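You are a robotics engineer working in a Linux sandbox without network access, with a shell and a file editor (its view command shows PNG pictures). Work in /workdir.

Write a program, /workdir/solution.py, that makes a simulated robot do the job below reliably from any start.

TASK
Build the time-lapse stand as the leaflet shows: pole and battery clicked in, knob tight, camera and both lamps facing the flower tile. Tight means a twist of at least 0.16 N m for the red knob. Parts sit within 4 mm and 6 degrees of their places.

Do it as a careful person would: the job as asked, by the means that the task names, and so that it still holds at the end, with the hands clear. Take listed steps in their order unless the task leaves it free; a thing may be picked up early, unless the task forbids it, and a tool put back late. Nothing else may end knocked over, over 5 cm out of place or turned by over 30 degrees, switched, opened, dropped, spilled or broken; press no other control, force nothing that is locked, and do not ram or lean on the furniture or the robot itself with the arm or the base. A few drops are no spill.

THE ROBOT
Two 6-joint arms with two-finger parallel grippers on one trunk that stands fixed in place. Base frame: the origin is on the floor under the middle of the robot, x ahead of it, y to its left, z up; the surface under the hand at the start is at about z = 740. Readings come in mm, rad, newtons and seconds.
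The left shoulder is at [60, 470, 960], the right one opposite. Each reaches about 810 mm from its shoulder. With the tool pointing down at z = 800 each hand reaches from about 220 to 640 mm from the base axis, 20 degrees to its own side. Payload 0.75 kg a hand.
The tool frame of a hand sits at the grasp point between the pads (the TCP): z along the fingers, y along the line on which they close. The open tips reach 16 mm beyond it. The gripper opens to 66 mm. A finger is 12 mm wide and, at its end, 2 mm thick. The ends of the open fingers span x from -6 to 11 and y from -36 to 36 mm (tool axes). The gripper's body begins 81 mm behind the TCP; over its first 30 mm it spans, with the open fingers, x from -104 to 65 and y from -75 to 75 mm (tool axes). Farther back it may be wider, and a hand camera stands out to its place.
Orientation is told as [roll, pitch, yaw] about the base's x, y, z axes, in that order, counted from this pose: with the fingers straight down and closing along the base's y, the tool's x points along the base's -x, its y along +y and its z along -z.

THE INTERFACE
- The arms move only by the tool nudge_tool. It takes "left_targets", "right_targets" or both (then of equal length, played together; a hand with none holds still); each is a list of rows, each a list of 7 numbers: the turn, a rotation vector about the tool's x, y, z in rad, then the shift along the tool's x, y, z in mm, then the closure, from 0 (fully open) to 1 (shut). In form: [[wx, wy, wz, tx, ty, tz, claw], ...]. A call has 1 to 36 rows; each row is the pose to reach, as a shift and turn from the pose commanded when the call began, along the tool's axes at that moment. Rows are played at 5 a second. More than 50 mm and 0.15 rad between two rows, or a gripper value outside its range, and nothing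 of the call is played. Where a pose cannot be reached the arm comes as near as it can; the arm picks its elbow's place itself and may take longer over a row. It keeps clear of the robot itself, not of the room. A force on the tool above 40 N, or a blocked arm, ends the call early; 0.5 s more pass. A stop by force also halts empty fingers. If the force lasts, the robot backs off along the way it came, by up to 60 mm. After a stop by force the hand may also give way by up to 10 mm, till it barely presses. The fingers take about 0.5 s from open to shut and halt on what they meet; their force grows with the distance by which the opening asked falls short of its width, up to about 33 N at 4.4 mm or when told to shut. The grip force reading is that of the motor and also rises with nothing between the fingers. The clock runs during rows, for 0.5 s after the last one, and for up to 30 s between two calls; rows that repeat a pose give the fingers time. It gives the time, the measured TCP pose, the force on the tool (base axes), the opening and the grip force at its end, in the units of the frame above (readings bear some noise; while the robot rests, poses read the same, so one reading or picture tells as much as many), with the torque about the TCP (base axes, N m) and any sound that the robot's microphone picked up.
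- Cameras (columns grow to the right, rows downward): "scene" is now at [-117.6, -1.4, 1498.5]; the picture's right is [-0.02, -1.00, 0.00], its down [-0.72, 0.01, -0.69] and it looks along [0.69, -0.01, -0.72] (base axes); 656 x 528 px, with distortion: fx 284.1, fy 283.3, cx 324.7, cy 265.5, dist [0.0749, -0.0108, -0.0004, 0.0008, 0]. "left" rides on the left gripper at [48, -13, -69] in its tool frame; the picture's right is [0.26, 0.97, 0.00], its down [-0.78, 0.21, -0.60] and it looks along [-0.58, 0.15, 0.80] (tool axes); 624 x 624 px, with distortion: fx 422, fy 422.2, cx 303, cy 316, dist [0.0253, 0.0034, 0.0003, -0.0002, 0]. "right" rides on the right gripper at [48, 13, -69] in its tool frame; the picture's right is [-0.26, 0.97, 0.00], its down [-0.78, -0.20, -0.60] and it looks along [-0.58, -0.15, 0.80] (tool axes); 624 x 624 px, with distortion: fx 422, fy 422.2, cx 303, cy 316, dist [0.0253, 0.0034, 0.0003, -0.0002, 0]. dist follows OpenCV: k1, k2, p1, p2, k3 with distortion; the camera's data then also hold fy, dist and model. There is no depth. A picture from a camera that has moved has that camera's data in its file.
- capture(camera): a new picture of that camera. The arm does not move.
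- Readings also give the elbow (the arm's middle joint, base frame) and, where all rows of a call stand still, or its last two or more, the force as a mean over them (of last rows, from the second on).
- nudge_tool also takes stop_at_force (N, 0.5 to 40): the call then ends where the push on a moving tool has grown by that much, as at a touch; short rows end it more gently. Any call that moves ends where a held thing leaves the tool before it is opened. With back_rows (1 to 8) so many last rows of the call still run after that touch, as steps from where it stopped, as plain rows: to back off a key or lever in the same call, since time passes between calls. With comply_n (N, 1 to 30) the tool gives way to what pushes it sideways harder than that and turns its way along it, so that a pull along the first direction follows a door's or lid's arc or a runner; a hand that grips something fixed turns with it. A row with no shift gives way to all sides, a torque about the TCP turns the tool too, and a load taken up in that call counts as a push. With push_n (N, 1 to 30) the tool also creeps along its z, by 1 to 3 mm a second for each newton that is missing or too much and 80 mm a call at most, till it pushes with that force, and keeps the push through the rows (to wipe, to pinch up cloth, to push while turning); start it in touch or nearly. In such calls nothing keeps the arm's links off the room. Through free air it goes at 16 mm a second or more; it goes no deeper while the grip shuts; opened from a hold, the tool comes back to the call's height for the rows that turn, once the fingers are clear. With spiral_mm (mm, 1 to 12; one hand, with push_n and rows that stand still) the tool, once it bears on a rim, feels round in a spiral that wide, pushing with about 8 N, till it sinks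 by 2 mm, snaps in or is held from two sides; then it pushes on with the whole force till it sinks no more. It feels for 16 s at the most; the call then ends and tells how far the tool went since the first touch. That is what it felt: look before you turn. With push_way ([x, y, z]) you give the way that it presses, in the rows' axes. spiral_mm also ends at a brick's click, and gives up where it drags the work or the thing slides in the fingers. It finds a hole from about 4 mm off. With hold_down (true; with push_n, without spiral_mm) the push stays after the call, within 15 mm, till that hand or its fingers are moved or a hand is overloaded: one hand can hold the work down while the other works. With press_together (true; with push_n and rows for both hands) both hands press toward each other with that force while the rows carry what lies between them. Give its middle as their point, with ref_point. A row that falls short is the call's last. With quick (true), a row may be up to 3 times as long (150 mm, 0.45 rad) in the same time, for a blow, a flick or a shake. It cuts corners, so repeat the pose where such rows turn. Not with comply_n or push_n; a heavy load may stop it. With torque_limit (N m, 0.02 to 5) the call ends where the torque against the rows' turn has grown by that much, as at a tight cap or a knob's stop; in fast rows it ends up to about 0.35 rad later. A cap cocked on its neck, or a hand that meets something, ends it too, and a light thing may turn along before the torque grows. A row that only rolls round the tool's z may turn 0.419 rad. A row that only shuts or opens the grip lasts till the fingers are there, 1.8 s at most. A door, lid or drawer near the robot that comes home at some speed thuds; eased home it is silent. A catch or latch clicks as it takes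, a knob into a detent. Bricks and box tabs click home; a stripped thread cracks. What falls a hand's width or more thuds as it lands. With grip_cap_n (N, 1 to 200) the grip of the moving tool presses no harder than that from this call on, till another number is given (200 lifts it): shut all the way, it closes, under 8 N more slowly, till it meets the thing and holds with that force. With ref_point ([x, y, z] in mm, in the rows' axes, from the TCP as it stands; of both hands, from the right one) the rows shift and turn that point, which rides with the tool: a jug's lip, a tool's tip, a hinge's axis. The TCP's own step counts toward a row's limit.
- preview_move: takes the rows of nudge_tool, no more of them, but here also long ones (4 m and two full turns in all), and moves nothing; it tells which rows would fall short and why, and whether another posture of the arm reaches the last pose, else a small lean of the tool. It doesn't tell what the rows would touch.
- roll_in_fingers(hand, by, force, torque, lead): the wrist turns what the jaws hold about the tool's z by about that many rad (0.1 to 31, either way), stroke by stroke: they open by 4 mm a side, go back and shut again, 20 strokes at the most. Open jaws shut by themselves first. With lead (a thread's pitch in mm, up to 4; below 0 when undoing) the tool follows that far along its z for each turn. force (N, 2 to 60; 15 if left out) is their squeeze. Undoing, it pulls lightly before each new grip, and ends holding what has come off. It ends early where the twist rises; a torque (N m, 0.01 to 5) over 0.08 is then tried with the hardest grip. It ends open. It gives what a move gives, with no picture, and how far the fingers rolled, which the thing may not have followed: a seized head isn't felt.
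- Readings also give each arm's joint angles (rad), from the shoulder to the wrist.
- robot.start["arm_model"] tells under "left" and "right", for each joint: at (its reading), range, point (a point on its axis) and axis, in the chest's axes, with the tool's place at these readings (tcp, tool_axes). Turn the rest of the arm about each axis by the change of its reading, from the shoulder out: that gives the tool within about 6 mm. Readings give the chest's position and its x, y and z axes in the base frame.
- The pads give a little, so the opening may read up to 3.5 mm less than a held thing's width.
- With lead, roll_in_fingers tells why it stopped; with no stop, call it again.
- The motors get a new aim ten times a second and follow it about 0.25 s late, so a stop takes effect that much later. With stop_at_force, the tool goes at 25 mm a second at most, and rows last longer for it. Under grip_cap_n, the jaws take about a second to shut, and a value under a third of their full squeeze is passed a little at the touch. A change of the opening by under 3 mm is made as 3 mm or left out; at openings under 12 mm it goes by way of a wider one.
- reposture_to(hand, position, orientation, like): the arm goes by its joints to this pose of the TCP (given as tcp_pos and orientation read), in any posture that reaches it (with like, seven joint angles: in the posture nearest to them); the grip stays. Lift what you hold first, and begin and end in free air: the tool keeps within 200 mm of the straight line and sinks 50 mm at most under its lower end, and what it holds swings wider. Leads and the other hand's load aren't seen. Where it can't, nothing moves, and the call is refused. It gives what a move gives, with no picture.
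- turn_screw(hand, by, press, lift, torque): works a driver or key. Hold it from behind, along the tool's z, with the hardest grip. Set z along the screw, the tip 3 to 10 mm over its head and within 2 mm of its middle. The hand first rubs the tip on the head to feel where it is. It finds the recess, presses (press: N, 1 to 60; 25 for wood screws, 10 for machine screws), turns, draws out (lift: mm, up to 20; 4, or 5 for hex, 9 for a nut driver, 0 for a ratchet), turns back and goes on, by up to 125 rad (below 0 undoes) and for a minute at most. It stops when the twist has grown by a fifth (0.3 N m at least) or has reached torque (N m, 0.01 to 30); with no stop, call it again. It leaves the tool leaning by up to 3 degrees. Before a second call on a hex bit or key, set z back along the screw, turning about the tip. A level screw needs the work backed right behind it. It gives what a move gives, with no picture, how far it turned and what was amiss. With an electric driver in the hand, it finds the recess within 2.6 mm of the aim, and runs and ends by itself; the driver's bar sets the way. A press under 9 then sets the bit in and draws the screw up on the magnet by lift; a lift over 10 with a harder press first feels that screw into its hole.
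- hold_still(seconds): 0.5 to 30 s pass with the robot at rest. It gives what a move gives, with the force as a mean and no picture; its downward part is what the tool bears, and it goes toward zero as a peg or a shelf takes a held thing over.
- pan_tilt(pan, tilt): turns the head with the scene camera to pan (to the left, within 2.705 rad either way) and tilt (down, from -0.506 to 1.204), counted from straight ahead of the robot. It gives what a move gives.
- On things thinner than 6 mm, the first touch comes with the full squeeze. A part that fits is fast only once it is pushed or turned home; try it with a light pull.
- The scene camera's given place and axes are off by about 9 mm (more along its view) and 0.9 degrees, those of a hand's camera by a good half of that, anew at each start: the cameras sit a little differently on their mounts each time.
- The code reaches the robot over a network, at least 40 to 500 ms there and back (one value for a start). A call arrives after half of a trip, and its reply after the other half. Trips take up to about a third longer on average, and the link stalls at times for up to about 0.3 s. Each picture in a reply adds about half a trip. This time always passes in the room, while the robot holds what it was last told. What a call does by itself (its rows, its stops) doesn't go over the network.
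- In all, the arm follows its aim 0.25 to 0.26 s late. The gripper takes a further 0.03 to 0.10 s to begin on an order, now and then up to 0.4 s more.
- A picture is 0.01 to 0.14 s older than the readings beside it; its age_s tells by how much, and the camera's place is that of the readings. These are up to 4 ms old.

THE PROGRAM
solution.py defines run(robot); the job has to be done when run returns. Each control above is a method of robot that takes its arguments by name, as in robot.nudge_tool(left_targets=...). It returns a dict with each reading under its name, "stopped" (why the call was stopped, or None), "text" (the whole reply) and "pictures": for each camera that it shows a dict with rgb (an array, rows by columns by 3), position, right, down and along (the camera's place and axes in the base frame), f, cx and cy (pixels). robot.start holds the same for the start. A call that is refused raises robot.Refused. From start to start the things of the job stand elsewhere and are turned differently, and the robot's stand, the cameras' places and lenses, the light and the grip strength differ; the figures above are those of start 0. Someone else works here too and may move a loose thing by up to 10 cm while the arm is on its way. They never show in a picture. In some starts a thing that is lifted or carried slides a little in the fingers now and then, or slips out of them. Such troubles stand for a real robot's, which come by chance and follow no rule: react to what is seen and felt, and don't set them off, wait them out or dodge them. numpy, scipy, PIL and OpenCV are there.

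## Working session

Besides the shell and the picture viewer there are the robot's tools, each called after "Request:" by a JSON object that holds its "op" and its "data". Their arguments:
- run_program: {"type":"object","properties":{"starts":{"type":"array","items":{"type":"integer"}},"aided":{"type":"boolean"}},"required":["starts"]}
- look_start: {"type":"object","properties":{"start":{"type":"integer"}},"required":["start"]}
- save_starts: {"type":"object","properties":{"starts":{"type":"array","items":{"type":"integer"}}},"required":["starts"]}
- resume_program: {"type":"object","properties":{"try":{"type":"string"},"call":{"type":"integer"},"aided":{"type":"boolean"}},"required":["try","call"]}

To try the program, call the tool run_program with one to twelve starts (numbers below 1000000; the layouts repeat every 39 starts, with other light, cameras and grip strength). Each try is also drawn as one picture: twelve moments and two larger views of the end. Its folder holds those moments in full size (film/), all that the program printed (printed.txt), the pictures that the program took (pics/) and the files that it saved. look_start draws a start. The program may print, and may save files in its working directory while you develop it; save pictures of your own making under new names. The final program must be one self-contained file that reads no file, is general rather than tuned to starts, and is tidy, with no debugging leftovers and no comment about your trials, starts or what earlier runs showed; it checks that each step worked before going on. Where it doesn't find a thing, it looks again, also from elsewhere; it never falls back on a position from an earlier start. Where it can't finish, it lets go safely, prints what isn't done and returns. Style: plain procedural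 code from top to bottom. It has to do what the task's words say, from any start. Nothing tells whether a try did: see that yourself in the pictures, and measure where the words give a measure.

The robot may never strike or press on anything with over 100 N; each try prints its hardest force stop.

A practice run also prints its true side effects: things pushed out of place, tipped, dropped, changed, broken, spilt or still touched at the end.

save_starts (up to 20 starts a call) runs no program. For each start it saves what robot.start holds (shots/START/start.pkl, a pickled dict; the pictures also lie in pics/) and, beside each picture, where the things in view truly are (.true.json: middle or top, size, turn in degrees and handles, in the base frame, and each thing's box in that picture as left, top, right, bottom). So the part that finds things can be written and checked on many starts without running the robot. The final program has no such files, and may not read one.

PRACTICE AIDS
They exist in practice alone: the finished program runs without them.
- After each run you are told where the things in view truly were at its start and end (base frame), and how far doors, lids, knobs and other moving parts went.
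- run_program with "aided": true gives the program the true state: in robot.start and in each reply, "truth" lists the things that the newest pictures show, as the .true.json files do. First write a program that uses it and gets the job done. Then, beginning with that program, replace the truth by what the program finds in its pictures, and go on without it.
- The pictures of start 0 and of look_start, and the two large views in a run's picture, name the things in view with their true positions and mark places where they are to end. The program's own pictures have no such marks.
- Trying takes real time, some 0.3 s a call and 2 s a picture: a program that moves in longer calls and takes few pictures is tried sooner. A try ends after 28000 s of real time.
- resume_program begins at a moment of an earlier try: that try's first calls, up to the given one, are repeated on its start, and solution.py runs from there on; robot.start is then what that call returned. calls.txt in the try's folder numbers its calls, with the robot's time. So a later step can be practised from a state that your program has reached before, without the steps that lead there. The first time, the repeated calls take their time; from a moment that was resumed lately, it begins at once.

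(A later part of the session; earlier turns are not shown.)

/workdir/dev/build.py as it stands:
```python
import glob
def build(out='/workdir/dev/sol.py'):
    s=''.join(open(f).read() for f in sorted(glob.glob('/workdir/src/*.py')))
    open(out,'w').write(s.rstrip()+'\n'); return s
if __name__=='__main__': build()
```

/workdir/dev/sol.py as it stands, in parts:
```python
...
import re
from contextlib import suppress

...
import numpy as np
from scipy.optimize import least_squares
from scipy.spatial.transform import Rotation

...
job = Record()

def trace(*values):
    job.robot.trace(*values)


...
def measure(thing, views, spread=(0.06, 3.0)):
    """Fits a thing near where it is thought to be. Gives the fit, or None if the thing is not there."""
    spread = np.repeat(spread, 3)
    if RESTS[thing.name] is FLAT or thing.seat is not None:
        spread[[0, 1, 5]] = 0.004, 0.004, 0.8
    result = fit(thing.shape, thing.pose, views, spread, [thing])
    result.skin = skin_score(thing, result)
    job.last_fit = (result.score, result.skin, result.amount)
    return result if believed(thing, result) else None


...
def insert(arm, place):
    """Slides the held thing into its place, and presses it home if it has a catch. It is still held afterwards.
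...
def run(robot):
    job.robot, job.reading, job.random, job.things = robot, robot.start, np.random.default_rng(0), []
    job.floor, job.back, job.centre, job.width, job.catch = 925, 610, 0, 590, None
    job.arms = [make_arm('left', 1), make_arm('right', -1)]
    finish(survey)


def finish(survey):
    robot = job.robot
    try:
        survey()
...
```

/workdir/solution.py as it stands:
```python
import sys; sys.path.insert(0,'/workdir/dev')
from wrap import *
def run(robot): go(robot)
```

```bash
cd /workdir; cat src/50_vision.py src/60_finding.py
```

```text
# ---------------------------------------------------------------- measuring in pictures

def make_view(arm, picture):
    """A picture without lens distortion, with what the arm was doing when it was taken."""
    K = np.array([[picture['f'], 0, picture['cx']], [0, picture['fy'], picture['cy']], [0, 0, 1]])
    maps = cv2.initUndistortRectifyMap(K, np.array(picture['dist']), None, K, picture['rgb'].shape[1::-1], cv2.CV_32F)
    image = cv2.remap(picture['rgb'].astype(np.float32), *maps, cv2.INTER_LINEAR, borderMode=cv2.BORDER_REPLICATE)
    view = Record(arm=arm, K=K, image=cv2.GaussianBlur(image, (0, 0), 0.5), opening=arm.opening, maps={},
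                           q=joints_for(arm, camera_pose(picture) @ inv(arm.camera)))
    locate_view(view)
    return view


def locate_view(view):
    """Places the view by the arm's readings. Its slack is the covariance of that place, as a twist about pivot."""
    view.pose = tool_pose(view.arm, view.q) @ view.arm.mount
    view.pivot, view.slack = view.pose[:3, 3], np.diag(np.repeat(view.arm.doubt, 3) ** 2)


def snapshot(arm):
    view = make_view(arm, job.robot.capture(camera=arm.name)['pictures'][arm.name])
    arm.q = view.q
    return view


def project(view, C):
    """Pixels of points in the camera's frame."""
    return C[..., :2] / np.maximum(C[..., 2:], 1.0) * np.diag(view.K)[:2] + view.K[:2, 2]


def in_picture(view, pixels, border=4):
    return ((pixels > border) & (pixels < np.array(view.image.shape[1::-1]) - border - 1)).all(-1)


def sample(image, pixels):
    flat = pixels.astype(np.float32).reshape(len(pixels), -1, 2)
    values = [cv2.remap(image, part, None, cv2.INTER_LINEAR, borderMode=cv2.BORDER_REPLICATE)
              for part in np.split(flat, range(30000, len(flat), 30000))]
    return np.concatenate(values).reshape(pixels.shape[:-1] + image.shape[2:])


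def blockers(view, ignore):
    """The shapes that may hide something in this view, with their poses in the camera's frame."""
    return [(finger_shape(view.opening), inv(view.arm.mount))] + [
        (t.shape, inv(view.pose) @ t.pose) for t in job.things if t.pose is not None and t not in ignore]


def unhidden(C, shapes):
    """Which points in the camera's frame none of the shapes hides."""
    seen = np.ones(len(C), bool)
    for shape, M in shapes:
        middle, reach = apply(M, shape.middle), norm(shape.half)
        near = seen & (norm(np.cross(unit(C), middle)) < reach) & (norm(C) > norm(middle) - reach)
        if near.any():
            seen[near] = ~hidden(shape, inv(M)[:3, 3], apply(inv(M), C[near] - 4 * unit(C[near])), 0.7)
    return seen


def visible_edges(shape, M, view, shapes):
    """Points, directions and weights of the edges of a shape that show when it is at M in the camera's frame."""
    eye = inv(M)[:3, 3]
    ray = unit(eye - shape.points)
    front1, front2 = (shape.n1 * ray).sum(1) > 0, (shape.n2 * ray).sum(1) > 0
    outline = front1 != front2
    out, side = unit(shape.n1 + shape.n2), unit(np.cross(shape.along, ray))
    side *= np.sign((side * out).sum(1))[:, None]
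    P = shape.points + shape.radius[:, None] * np.where(outline[:, None], side, out)
    C = apply(M, P)
    shown = front1 & front2 & ~shape.smooth | outline & ~shape.hollow
    i = np.flatnonzero(shown & (C[:, 2] > 15) & in_picture(view, project(view, C))
                       & (np.abs((ray * shape.along).sum(1)) < 0.97))
    i = i[~hidden(shape, eye, P[i] + (0.25 + 0.45 * shape.radius[i, None]) * out[i])]
    i = i[unhidden(C[i], shapes)]
    weights = np.where(outline, 1, np.where(shape.radius > 1.1, 0.1, 0.6)) * np.where(shape.hollow, 0.3, 1)
    return P[i], shape.along[i], weights[i]


def edge_candidates(view, pixels, along, reach):
    """Offsets and strengths of the picture's edges across each pixel, and the directions across."""
    across = along[:, ::-1] * [1, -1]
    offsets = np.arange(-reach - 1, reach + 1.01, 0.5)
    profile = sample(view.image, pixels[:, None, None] + offsets[:, None, None] * across[:, None, None]
                     + np.array([[-1.5], [0], [1.5]]) * along[:, None, None]).mean(2)
    step = np.sqrt(((profile[:, 4:] - profile[:, :-4]) ** 2).mean(2))
    before, here, after = step[:, :-2], step[:, 1:-1], step[:, 2:]
    fine = np.clip(0.25 * (before - after) / np.minimum(before - 2 * here + after, -1e-6), -0.5, 0.5)
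    step = step * 8 / np.sqrt((profile[:, 4:] + profile[:, :-4]).mean(2) / 2 + 8)
    size = step[:, 1:-1]
    strength = size ** 2 / (size ** 2 + 25) * np.sqrt(size / np.maximum(step.max(1, keepdims=True), 1e-6))
    return offsets[3:-3] + fine, strength * ((here >= before) & (here > after)), across


def slack_at(view, centre, size):
    """The view's slack as a twist about centre. Blur makes a thing of this size seem nearer or farther, too."""
    offset = centre - view.pivot
    A = np.eye(6)
    A[3:, :3] = np.cross(np.eye(3), offset).T
    deeper = np.r_[0, 0, 0, offset] * norm(offset) / (1.3 * view.K[0, 0] * size) * (view.slack[0, 0] > 1e-8)
    return A @ view.slack @ A.T + np.outer(deeper, deeper)


def fit(shape, start, views, spread, ignore=(), blurs=(5, 3, 2, 1.2, 0.8), shapes=None):
    """Moves a shape from the pose start till its edges lie on those in the views.

    spread is how far it may be off, as a turn and a shift along the room's axes. Each view may be off by its slack.
    Gives the pose, the share of edges that were found (score), and for each view the pose that suits it best.
    """
    centre = apply(start, shape.middle)
    prior = np.diag(1 / np.array(spread, float) ** 2)
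    x = np.zeros(6)
    parts = [Record(view=v, x=np.zeros(6), shapes=blockers(v, ignore) if shapes is None else shapes, score=0.0,
                    tie=np.linalg.inv(slack_at(v, centre, norm(shape.half)))) for v in views]
    for width in blurs:
        for p in parts:
            p.blur = width * np.clip(240 / norm(centre - p.view.pivot), 1, 2.2)
            M = twist(p.x, centre) @ start
            local = inv(p.view.pose) @ M
            P, along, p.weights = visible_edges(shape, local, p.view, p.shapes)
            p.information = np.zeros((6, 6))
            if len(P) < 8:
                p.weights = p.weights[:0]
                continue
            C = apply(local, P)
            pixels = project(p.view, C)
            along = unit(project(p.view, apply(local, P + 0.3 * along)) - pixels)
            p.offsets, p.strength, across = edge_candidates(p.view, pixels, along, int(2.5 * p.blur + 1.5))
            push = p.view.K[0, 0] / C[:, 2:] * np.c_[across, -(across * C[:, :2]).sum(1) / C[:, 2]]
            push = push @ p.view.pose[:3, :3].T
            p.J = np.c_[np.cross(apply(M, P) - apply(M, shape.middle), push), push]
            p.offsets += (p.J @ p.x)[:, None]
        used = [p for p in parts if len(p.weights)]
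        for _ in range(4):
            A, b = prior.copy(), np.zeros(6)
            for p in used:
                match = p.strength * np.exp(-0.5 * ((p.offsets - (p.J @ p.x)[:, None]) / p.blur) ** 2)
                total = match.sum(1)
                weights = 0.3 / p.blur ** 2 * p.weights * total / (total + 0.15)
                p.information = p.J.T @ (weights[:, None] * p.J)
                p.pull = p.J.T @ (weights * (match * p.offsets).sum(1) / (total + 1e-9))
                p.covariance = np.linalg.inv(p.information + p.tie)
                p.score = p.weights @ np.minimum(1.5 * match.max(1), 1) / p.weights.sum()
                A += p.tie @ p.covariance @ p.information
                b += p.tie @ p.covariance @ p.pull
            x = np.linalg.solve(A, b)
            for p in parts:
                p.x = p.covariance @ (p.pull + p.tie @ x) if len(p.weights) else x
    for p in parts:
        p.pose, p.amount = twist(p.x, centre) @ start, p.weights.sum()
    amount = sum(p.amount for p in parts)
    return Record(pose=twist(x, centre) @ start, covariance=np.linalg.inv(A), parts=parts, amount=amount,
                           centre=centre + x[3:], score=sum(p.score * p.amount for p in parts) / (amount + 1e-9))


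def edge_map(view, blur):
    """For twelve directions, how near each pixel is to an edge of that direction."""
    if blur not in view.maps:
        image = cv2.GaussianBlur(np.sqrt(view.image + 8) * 16, (0, 0), 0.8)
        gx, gy = cv2.Sobel(image, cv2.CV_32F, 1, 0) / 4, cv2.Sobel(image, cv2.CV_32F, 0, 1) / 4
        xx, xy, yy = (gx * gx).mean(2), (gx * gy).mean(2), (gy * gy).mean(2)
        angle, strength = 0.5 * np.arctan2(2 * xy, xx - yy), (xx + yy) / (xx + yy + 25)
        disc = cv2.getStructuringElement(cv2.MORPH_ELLIPSE, (2 * blur + 1, 2 * blur + 1))
        layers = [cv2.GaussianBlur(cv2.dilate(strength * np.cos(angle - k * np.pi / 12) ** 16, disc), (0, 0),
                                   blur / 2 + 0.3) for k in range(12)]
        view.maps[blur] = np.array([layer - 0.7 * cv2.blur(layer, (41, 41)) for layer in layers], np.float16)
    return view.maps[blur]


def edge_match(view, P, along, poses, blur=4):
    """How well edge points lie on the picture's edges at each of many poses in the camera's frame."""
    pixels = project(view, apply(poses, P))
    way = project(view, apply(poses, P + along)) - pixels
    layer = np.round(np.arctan2(way[..., 0], -way[..., 1]) * 12 / np.pi).astype(int) % 12
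    inside = in_picture(view, pixels, 0)
    u, v = np.moveaxis(np.round(pixels).astype(int), -1, 0) * inside
    return (edge_map(view, blur)[layer, v, u] * inside).mean(-1, dtype=float)


def sharp_edges(shape, M, view, shapes, count=120):
    P, along, weights = visible_edges(shape, M, view, shapes)
    chosen = some(np.flatnonzero(weights > 0.4), count)
    return P[chosen], along[chosen]


def find_mount(arm, views):
    """Measures how the camera sits on the hand, from the edges of the open fingers."""
    shape, start = finger_shape(OPEN), inv(arm.camera)
    fixed = [Record(**{**vars(v), 'pose': EYE, 'pivot': np.zeros(3), 'slack': 1e-9 * np.eye(6)})
             for v in views]
    poses = shift(grid(*[np.arange(-12, 12.1, 1.5)] * 2, np.arange(-21, 22, 3))) @ start
    match = sum(edge_match(v, *sharp_edges(shape, start, v, []), poses) for v in views)
    fits = [fit(shape, poses[i], fixed, [0.002] * 3 + [6] * 3, shapes=[]) for i in np.argsort(-match)[:3]]
    best = max(fits, key=lambda f: f.score)
    arm.mount = inv(best.pose)
    return best.score


def viewpoints(arm, target, distance, lowest=0.8):
    """Joint readings from which the camera has the target in plain sight, and the directions in which it looks."""
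    count = 900
    around, spin = job.random.uniform(-np.pi, np.pi, (2, count))
    down = np.arcsin(job.random.uniform(np.sin(lowest), 1, count))
    cameras = (shift(target) @ turn(Z, around) @ turn(Y, np.pi / 2 + down) @ turn(Z, spin)
               @ shift(-distance * Z) @ turn(X, -0.19))
    tools = cameras @ inv(arm.mount)
    q, margin = solve(arm, tools)
    keep = np.flatnonzero((margin > 0.06) & (tools[:, 2, 2] < -0.3) & (np.abs(q[:, 3]) < 1.7) & (q[:, 4] > 0.4))
    for thing in job.things:
        if thing.pose is not None and outside(thing.shape, apply(inv(thing.pose), target)) > 12:
            local = inv(thing.pose)
            keep = keep[~hidden(thing.shape, apply(local, target), apply(local, cameras[keep, :3, 3]), 6)]
    keep = keep[clearance(arm, q[keep], arm.opening, [arm.held], load_points(arm)) > 22]
    return q[keep], unit(target - cameras[keep, :3, 3])


# ---------------------------------------------------------------- finding things by colour and shape

# Against the table's colour: log(red / green), log(blue / green), their spreads, least and most log brightness.
COLOURS = np.array([(0.05, 0.0, 0.11, 0.11, -5, -0.45), (0.07, -0.04, 0.04, 0.06, -0.45, 2),
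                    (0.74, -0.72, 0.2, 0.35, -2, 2), (1.15, -0.1, 0.4, 0.2, -3, 2), (-0.17, -0.13, 0.07, 0.08, -2, 0.3),
                    (0.06, -0.07, 0.13, 0.13, 0.2, 2), (0.25, -0.34, 0.1, 0.14, -1.1, 1),
                    (0.08, -0.05, 0.045, 0.06, -0.1, 2), (0, 0, 0.04, 0.05, -0.6, 0.5)], np.float32)
CELL = 3.0
CORNER = np.array([150, -620, TABLE])
CELLS = (415, 230)
LEVELS = np.r_[0:48:4, 48:190:9]
# The ways in which a thing may lie, as turns from upright.
FLAT, TIPPED = [EYE], [turn(X, a * np.pi / 2) for a in (1, -1, 2)] + [turn(Y, np.pi / 2)]
RESTS = {
    'base': FLAT, 'lamp board': FLAT, 'boom board': FLAT, 'leaflet': FLAT,
    'battery': [EYE, turn(X, np.pi / 2), turn(Y, np.pi / 2)],
    'tile': [EYE, turn(X, np.pi / 2)],
    'lamp': [EYE, turn(X, 1.43), turn(X, -np.pi / 2), turn(Y, 1.4), turn(Y, -1.4)],
    'pole': [EYE, turn(X, np.pi / 2)],
    'boom': [EYE, turn(X, 2.95), turn(Y, np.pi / 2), turn(Y, -np.pi / 2)],
    'knob': [EYE, turn(X, np.pi), turn(X, np.pi / 2), turn(X, 0.92)],
    'camera': [EYE, turn(X, np.pi), turn(X, np.pi / 2), turn(X, 0.6), turn(Y, 0.45), turn(Y, np.pi / 2)],
    'weight': [EYE, turn(X, np.pi / 2)],
}


def named(name):
    return next(thing for thing in job.things if thing.name == name)


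def chroma(view):
    logs = np.log(cv2.blur(view.image, (3, 3)) + 2)
    return np.dstack([logs[..., 0] - logs[..., 1], logs[..., 2] - logs[..., 1], logs[..., 1]])


def learn_table_colour(arm, views):
    """The table's colour in this arm's camera: the commonest greyish colour on the table's plane."""
    P = np.c_[grid(np.arange(330, 620, 6), np.arange(-560, 560, 6)), [TABLE] * 49 * 187]
    seen = []
    for view in views:
        C = apply(inv(view.pose), P)
        pixels = project(view, C)
        seen.append(sample(chroma(view), pixels[in_picture(view, pixels) & unhidden(C, blockers(view, ())[:1])]))
    seen = np.concatenate(seen)
    seen = seen[norm(seen[:, :2] - [-0.05, 0.03]) < 0.16]
    arm.table_colour = np.median(seen[seen[:, 2] > np.percentile(seen[:, 2], 85) - 0.4], 0)


def tints(view):
    """The view's colours against that of the table."""
    if 'tints' not in view.maps:
        c = chroma(view) - view.arm.table_colour
        table = c[..., 2][(norm(c[..., :2]) < 0.035) & (np.abs(c[..., 2]) < 0.45)]
        c[..., 2] -= np.median(table) if len(table) > 8000 else 0
        view.maps['tints'] = c.astype(np.float16)
    return view.maps['tints'].astype(np.float32)


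def likeness(c, colour):
    a, b, spread_a, spread_b, low, high = np.moveaxis(COLOURS[colour], -1, 0)
    off = ((c[..., 0] - a) / spread_a) ** 2 + ((c[..., 1] - b) / spread_b) ** 2
    return np.clip(np.minimum(c[..., 2] - low, high - c[..., 2]) / 0.2 + 0.5, 0, 1) / (1 + off * off)


def skin_score(thing, result):
    """How well the surface of a fitted thing has its colours. A part of no colour must not have the main one."""
    shape, values = thing.shape, [[0.0]]
    for part in result.parts:
        local = inv(part.view.pose) @ part.pose
        eye, C = inv(local)[:3, 3], apply(local, shape.skin)
        pixels = project(part.view, C)
        seen = ((shape.skin_normals * unit(eye - shape.skin)).sum(1) > 0.3) & in_picture(part.view, pixels)
        seen &= ~hidden(shape, eye, shape.skin + 0.3 * shape.skin_normals) & unhidden(C, part.shapes)
        if seen.any():
            plain = shape.skin_colours[seen] == NONE
            like = likeness(sample(tints(part.view), pixels[seen]), np.where(plain, shape.colour, shape.skin_colours[seen]))
            values.append(np.where(plain, 0.7 - 0.7 * like, like))
    return np.concatenate(values).mean()


def silhouette(view, solids):
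    """The pixels that solids cover, each given with its pose in the camera's frame."""
    mask = np.zeros(view.image.shape[:2], np.uint8)
    for solid, M in solids:
        C = apply(M, solid.rings.reshape(-1, 3))
        if C[:, 2].max() > 5:
            pixels = np.clip(project(view, np.c_[C[:, :2], np.maximum(C[:, 2], 5)]), -5000, 5000)
            cv2.fillConvexPoly(mask, cv2.convexHull(pixels.round().astype(np.int32)), 1)
    return cv2.dilate(mask, np.ones((5, 5), np.uint8))


def evidence(views, colour, ignore):
    """For each cell of the space over the table, how many of the views that see it show this colour there.

    What a known thing of that colour explains counts against it.
    """
    sums = np.zeros((len(LEVELS), *CELLS, 2), np.float32)
    for view in views:
        shapes = blockers(view, ignore)
        clear = 1 - silhouette(view, [(s, shapes[0][1]) for s in shapes[0][0].solids])
        known = silhouette(view, [(s, M) for shape, M in shapes[1:] for s in shape.solids
                                  if s.colour == colour or colour in (METAL, WHITE) and shape.colour in (WHITE, PAPER)])
        both = np.dstack([likeness(tints(view), colour) * clear * (1 - known), clear * (1 - 0.6 * known)]).astype(np.float32)
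        to_camera = inv(view.pose)[:3]
        for k, level in enumerate(LEVELS):
            H = view.K @ np.c_[to_camera[:, :2] * CELL, to_camera @ np.r_[CORNER + level * Z, 1]]
            layer = cv2.warpPerspective(both, H, CELLS[::-1], flags=cv2.INTER_LINEAR | cv2.WARP_INVERSE_MAP)
            layer[H[2, 0] * np.arange(CELLS[1]) + H[2, 1] * np.arange(CELLS[0])[:, None] + H[2, 2] < 40] = 0
            sums[k] += layer
    return sums[..., 0] / (sums[..., 1] + 0.25), sums[..., 1]


def look_up(volume, P):
    column, row = np.moveaxis(np.round((P[..., :2] - CORNER[:2]) / CELL).astype(int), -1, 0)
    level = np.searchsorted((LEVELS[1:] + LEVELS[:-1]) / 2, P[..., 2] - TABLE)
    return volume[level, row.clip(0, CELLS[0] - 1), column.clip(0, CELLS[1] - 1)]


def surface_height(P, ignore=()):
    """The height of the table, board or base top under each point."""
    height = np.full(P.shape[:-1], TABLE)
    for thing in job.things:
        if thing.pose is not None and thing.name in ('base', 'lamp board', 'boom board') and thing not in ignore:
            inside = (np.abs(apply(inv(thing.pose), np.c_[P[..., :2], height]))[:, :2] < thing.shape.half[:2]).all(1)
            height[inside] = TABLE + (20 if thing.name == 'base' else 6)
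    return height


def resting(shape, rest):
    """The pose of a shape that lies on z = 0 in this way, with its middle over the origin."""
    M = rest @ shift(-shape.middle)
    return shift(-apply(M, shape.corners)[:, 2].min() * Z) @ M


def surround(shape, M):
    """Points beside a shape at M, level with its inside, in its own frame."""
    P = apply(M, np.concatenate([P for _, P in shape.filling]))
    around = (P[:, None] + apply(turn(Z, np.arange(8) * np.pi / 4), 13 * X)).reshape(-1, 3)
    gap = np.min([outside(shape, apply(inv(M), around + up * Z)) for up in (-12, 0, 12)], 0)
    return apply(inv(M), some(around[gap > 4], 50))


def colour_score(shape, volumes, M, ring):
    inside = sum(look_up(volumes[c], apply(M, P)).sum(-1) for c, P in shape.filling)
    inside = inside / sum(len(P) for _, P in shape.filling)
    return inside - 0.6 * look_up(volumes[shape.colour], apply(M, ring)).mean(-1)


def guesses(thing, volumes, near, reach):
    """The poses at which the thing's colours are best found, a few for each way of lying."""
    shape, size = thing.shape, norm(thing.shape.half[:2])
    step = np.clip(size / 11, 4, 12)
    places = grid(np.arange(220, 830, step), np.arange(-560, 560, step), [0])
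    places = places[norm(places[:, :2] - near[:2]) < reach]
    places[:, 2] = surface_height(places, [thing])
    for other in job.things:
        if other.name == 'leaflet' and other.pose is not None and other is not thing:
            places = places[(np.abs(apply(inv(other.pose), places))[:, :2] > other.shape.half[:2]).any(1)]
    found = []
    for rest in RESTS[thing.name]:
        M = resting(shape, rest)
        ring = surround(shape, M)
        core = apply(M, dict(shape.filling)[shape.colour]).mean(0)
        level = look_up(volumes[shape.colour], places + core[2] * Z)
        spots = places[np.argsort(-level)[:min(700, (level > 0.25).sum())]]
        if not len(spots):
            continue
        angles = np.arange(0, 2 * np.pi, np.pi / 15)
        poses = (shift(spots)[:, None] @ turn(Z, angles) @ shift(-core * [1, 1, 0]) @ M).reshape(-1, 4, 4)
        scores = np.concatenate([colour_score(shape, volumes, part, ring) for part in np.array_split(poses, 8)])
        for _ in range(4):
            best = poses[scores.argmax()]
            centre = apply(best, shape.middle)
            scores[(norm(apply(poses, shape.middle) - centre) < 0.4 * size)
                   & (np.abs(rotvec(poses @ inv(best))[:, 2]) < 0.7)] = -1
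            for spread in (1.0, 0.5):
                steps = job.random.normal(size=(150, 6)) * [0, 0, 0.1, step, step, 2] * spread
                tries = twist(steps, centre) @ best
                values = colour_score(shape, volumes, tries, ring)
                best = tries[values.argmax()]
            found.append((values.max(), best))
    return sorted(found, key=lambda g: -g[0])


def best_views(thing, M, views, count):
    """The views that show the most of a thing at M from the nearest."""
    P = apply(M, some(thing.shape.points, 40))

    def worth(view):
        C = apply(inv(view.pose), P)
        seen = in_picture(view, project(view, C)) & (C[:, 2] > 20) & unhidden(C, blockers(view, [thing]))
        return seen.mean() ** 2 / norm(C).mean()
    return sorted(views, key=worth, reverse=True)[:count]


def slid(thing, M, views, reach, swing):
    """M, slid by up to reach and turned by up to swing on the table till its edges match best."""
    for step, span, angle in ((8, reach, swing), (3, 10, 0.05)):
        edges = [(v, sharp_edges(thing.shape, inv(v.pose) @ M, v, blockers(v, [thing])[:step < 8], 80)) for v in views]
        places = np.arange(-span, span + 1, step)
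        moves = grid([0], [0], np.arange(-angle, angle + 1e-6, step / 190), places, places, [0])
        poses = twist(moves, apply(M, thing.shape.middle)) @ M
        match = [sum(len(e[0]) * edge_match(v, *e, inv(v.pose) @ part) for v, e in edges if len(e[0]))
                 + np.zeros(len(part)) for part in np.array_split(poses, len(poses) // 3000 + 1)]
        M = poses[np.concatenate(match).argmax()]
    return M


def spun(thing, centre, views):
    """For each way of lying, the pose near centre at which the edges match best."""
    floor = np.r_[centre[:2], surface_height(centre[None], [thing])]
    moves = shift(grid(*[np.arange(-24, 25, 3)] * 2, [0]))
    for rest in RESTS[thing.name]:
        found = []
        for angle in np.arange(0, 2 * np.pi, np.pi / 14):
            M = shift(floor) @ turn(Z, angle) @ resting(thing.shape, rest)
            edges = [(v, sharp_edges(thing.shape, inv(v.pose) @ M, v, blockers(v, [thing])[:1], 60)) for v in views]
            match = sum(edge_match(v, *e, inv(v.pose) @ moves @ M) for v, e in edges if len(e[0]) > 20)
            found.append((np.max(match), moves[np.argmax(match)] @ M))
        yield from [M for _, M in sorted(found, key=lambda f: -f[0])[:2]]


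def search(thing, views, near=np.zeros(3), reach=2000):
    """Looks for a thing in the views. Gives the best fit, with its quality between 0 and 1, or None."""
    shape, large = thing.shape, RESTS[thing.name] is FLAT
    volumes = {c: evidence(views, c, [thing])[0] for c, _ in shape.filling}
    found = guesses(thing, volumes, near, reach)
    top = max([0.1] + [value for value, _ in found])
    starts = [M for value, M in found[:12] if value > 0.45 * top]
    if thing.name == 'leaflet':
        starts = [on_table(740, y, -np.pi / 2) for y in (-160, 0, 160)]
    elif large:
        starts = [M @ turn(Z, k * np.pi / 2) for M in starts[:1] for k in range(4)]

    def examine(M):
        chosen = best_views(thing, M, views, 4)
        if large:
            M = slid(thing, M, chosen, *((100, 0.5) if thing.name == 'leaflet' else (56, 0.34)))
        spread = [0.004, 0.004, 0.15, 12, 12, 1] if large else [0.25] * 3 + [8] * 3
        result = fit(shape, M, chosen, spread, [thing], (7, 5, 3, 2, 1.2, 1))
        result.colour = max(0.0, colour_score(shape, volumes, result.pose, surround(shape, result.pose)))
        sunk = TABLE - apply(result.pose, shape.corners)[:, 2].min()
        shown = min(1.0, result.amount / (0.12 * len(shape.points) * len(chosen)))
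        result.skin = skin_score(thing, result)
        result.quality = (result.score * (shown * (result.skin + 0.05)) ** 0.5 * (0.7 if sunk > 7 else 1)
                          * ((result.colour + 0.05) / (top + 0.05)) ** 0.25)
        return result

    if thing.name == 'pole' and named('lamp board').pose is not None:
        best = examine(named('lamp board').pose @ shift([-45, 70, 6]))
        if best.score > 0.55 and tilt(best.pose) < 0.1:
            return best
    best = max(map(examine, starts), key=lambda f: f.quality, default=None)
    if best is not None and best.score < 0.82 and not large:
        more = spun(thing, best.centre, best_views(thing, best.pose, views, 3))
        best = max([best, *map(examine, more)], key=lambda f: f.quality)
    return best


def lights_side(battery, views):
    """Turns the battery's pose so that its lights are on top. Tells whether the views show which side that is."""
    patch = np.c_[grid(np.arange(-21, 22, 1.5), np.arange(-7.5, 8, 1.5)), [36] * 29 * 11]
    flipped = battery.pose @ shift(36 * Z) @ turn(X, np.pi)
    votes = [0.0]
    for sign, M in ((1, battery.pose), (-1, flipped)):
        for view in views:
            local = inv(view.pose) @ M
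            C = apply(local, patch)
            facing = -local[:3, 2] @ unit(C.mean(0))
            if facing > 0.35 and in_picture(view, project(view, C)).all() and unhidden(C, blockers(view, [battery])).all():
                red = sample(tints(view), project(view, C))[:, 0]
                lights = np.abs(patch[:, :2]).max(1) < 15
                dip = np.median(red) - np.percentile(red[lights & (np.abs(patch[:, 1]) < 5)], 8)
                votes.append(sign * facing * 300 / norm(C.mean(0)) * np.clip((dip - 0.17) / 0.12, -1, 2))
    if sum(votes) < 0:
        battery.pose = flipped
    return abs(sum(votes)) > 0.6
```

```bash
cd /workdir; cat > dev/final.py <<'EOF'
"""assemble the self-contained solution.py from src, without the development traces"""
import re,ast,sys; sys.path.insert(0,'/workdir/dev')
from build import build
s=build()
s=s.replace("def trace(*values):\n    job.robot.trace(*values)\n","")
s=''.join(l for l in s.splitlines(True) if not re.match(r'\s*(trace\(|job\.last_fit)',l))
s=s.replace("    finish(survey)\n\n\ndef finish(survey):\n    robot = job.robot\n","")
s=re.sub(r'\n{4,}','\n\n\n',s)
s=re.sub(r'([^\n])\n{1,2}(# -{20,} )',r'\1\n\n\n\2',s)
assert 'trace' not in s and 'last_fit' not in s and 'finish(' not in s
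tree=ast.parse(s)
loads=[n.id for n in ast.walk(tree) if isinstance(n,ast.Name) and isinstance(n.ctx,ast.Load)]
for n in tree.body:
    names=[n.name] if isinstance(n,(ast.FunctionDef,ast.ClassDef)) else [x.id for t in getattr(n,'targets',[]) for x in ast.walk(t) if isinstance(x,ast.Name)]
    for x in names:
        if x not in loads and x!='run': print('unused',x)
    if isinstance(n,ast.FunctionDef):
        L={x.id for x in ast.walk(n) if isinstance(x,ast.Name) and isinstance(x.ctx,ast.Load)}
        S={x.id for x in ast.walk(n) if isinstance(x,ast.Name) and isinstance(x.ctx,ast.Store)}|{a.arg for a in n.args.args}
        if S-L-{'_'}: print('unused in',n.name,S-L-{'_'})
import builtins
known={x.id for x in ast.walk(tree) if isinstance(x,ast.Name) and isinstance(x.ctx,ast.Store)}|{x.name for x in ast.walk(tree) if isinstance(x,(ast.FunctionDef,ast.ClassDef,ast.ExceptHandler))}|{x.arg for x in ast.walk(tree) if isinstance(x,ast.arg)}|set(dir(builtins))|{'np','cv2','re','suppress','least_squares','Rotation'}
if set(loads)-known: print('UNDEFINED',set(loads)-known)
for i,l in enumerate(s.splitlines(),1):
    if len(l)>120: print(i,len(l),l.strip()[:200])
out=sys.argv[1] if len(sys.argv)>1 else '/workdir/dev/final_solution.py'
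open(out,'w').write(s); print(len(s.splitlines()),'lines ->',out)
EOF
python dev/final.py; grep -n -A1 "Record(" dev/final_solution.py | grep -E "^[0-9]+- {24,}" | cut -c1-110
```

```text
unused TIPPED
unused in screw_down {'count'}
216 121 return (box(0, 0, 26, 26, 0, 140, METAL, radius=0.8, at=at) + box(0, 0, 16, 16, 137, 163.5, METAL, radius=0.8, at=at)
917 124 like = likeness(sample(tints(part.view), pixels[seen]), np.where(plain, shape.colour, shape.skin_colours[seen]))
944 125 both = np.dstack([likeness(tints(view), colour) * clear * (1 - known), clear * (1 - 0.6 * known)]).astype(np.float32)
1111 123 if facing > 0.35 and in_picture(view, project(view, C)).all() and unhidden(C, blockers(view, [battery])).all():
1283 122 of_side[arm.side] = look_round(arm, [470, y, TABLE], 400, 3) + [look(arm, [x, y, TABLE], 380) for x in (630, 360)]
1466 121 edges = np.concatenate([apply(t.pose, t.shape.points) for t in job.things if t.pose is not None and t not in ignore])
1581 121 extra += alike * (0.7 + 0.5 * (failed_arm is arm) * (grasps.poses[:, :3, 0] @ grasps.poses[failed, :3, 0] > 0.9))
1603 134 'knob': [EYE, turn(X, np.pi), turn(X, np.pi / 2)], 'camera': [EYE, turn(X, np.pi), turn(X, np.pi / 2), turn(X, -np.pi / 2)],
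1621 121 return sorted((p for p in places if vacant(p, thing)), key=lambda p: norm(p.pose[:3, 3] - job.arms[0].shoulder))[-1:]
1871 123 """Presses a gripped thing down till it is as low as this. One with a catch is pressed, then rocked, till it clicks."""
1897 121 seen = norm(miss[3:5]) < across and abs(miss[5]) < 3.3 and norm(miss[:3 - (thing.name in ROUND)]) < angle
1975 123 cost = cost + 0.6 + (np.maximum(shoulder_distance(spots(centre, angle, handle[..., None]))[..., 0] - 600, 0) / 60) ** 2
2053 121 in_way = [t for t in loose_parts() if t.seat is None and look_up(gaps, apply(t.pose, t.shape.points)).min() < 10]
2174 127 margin = [(prism(rectangle(-65, 65, -65, 65), 0, 1, NONE)[0], shift(p)) for p in (middle(thing), goals[0].pose[:3, 3])]
2344 lines -> /workdir/dev/final_solution.py
121-                            drawn=drawn)]
300-                          held=None, grip=None, claw=0.0, sightings=[], doubt=(0.05, 8.0))
636-                           q=joints_for(arm, camera_pose(picture) @ inv(arm.camera)))
778-                           centre=centre + x[3:], score=sum(p.score * p.amount for p in parts) / (amount +
1137-                                   'slack': np.diag(np.repeat([0.05, 20.0], 3) ** 2)})
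1275-                         clicked=False, done=False) for name in ['base', 'lamp board', 'boom board', 'lea
1449-                                    costs=np.array([r[2] for r in rows]))
```

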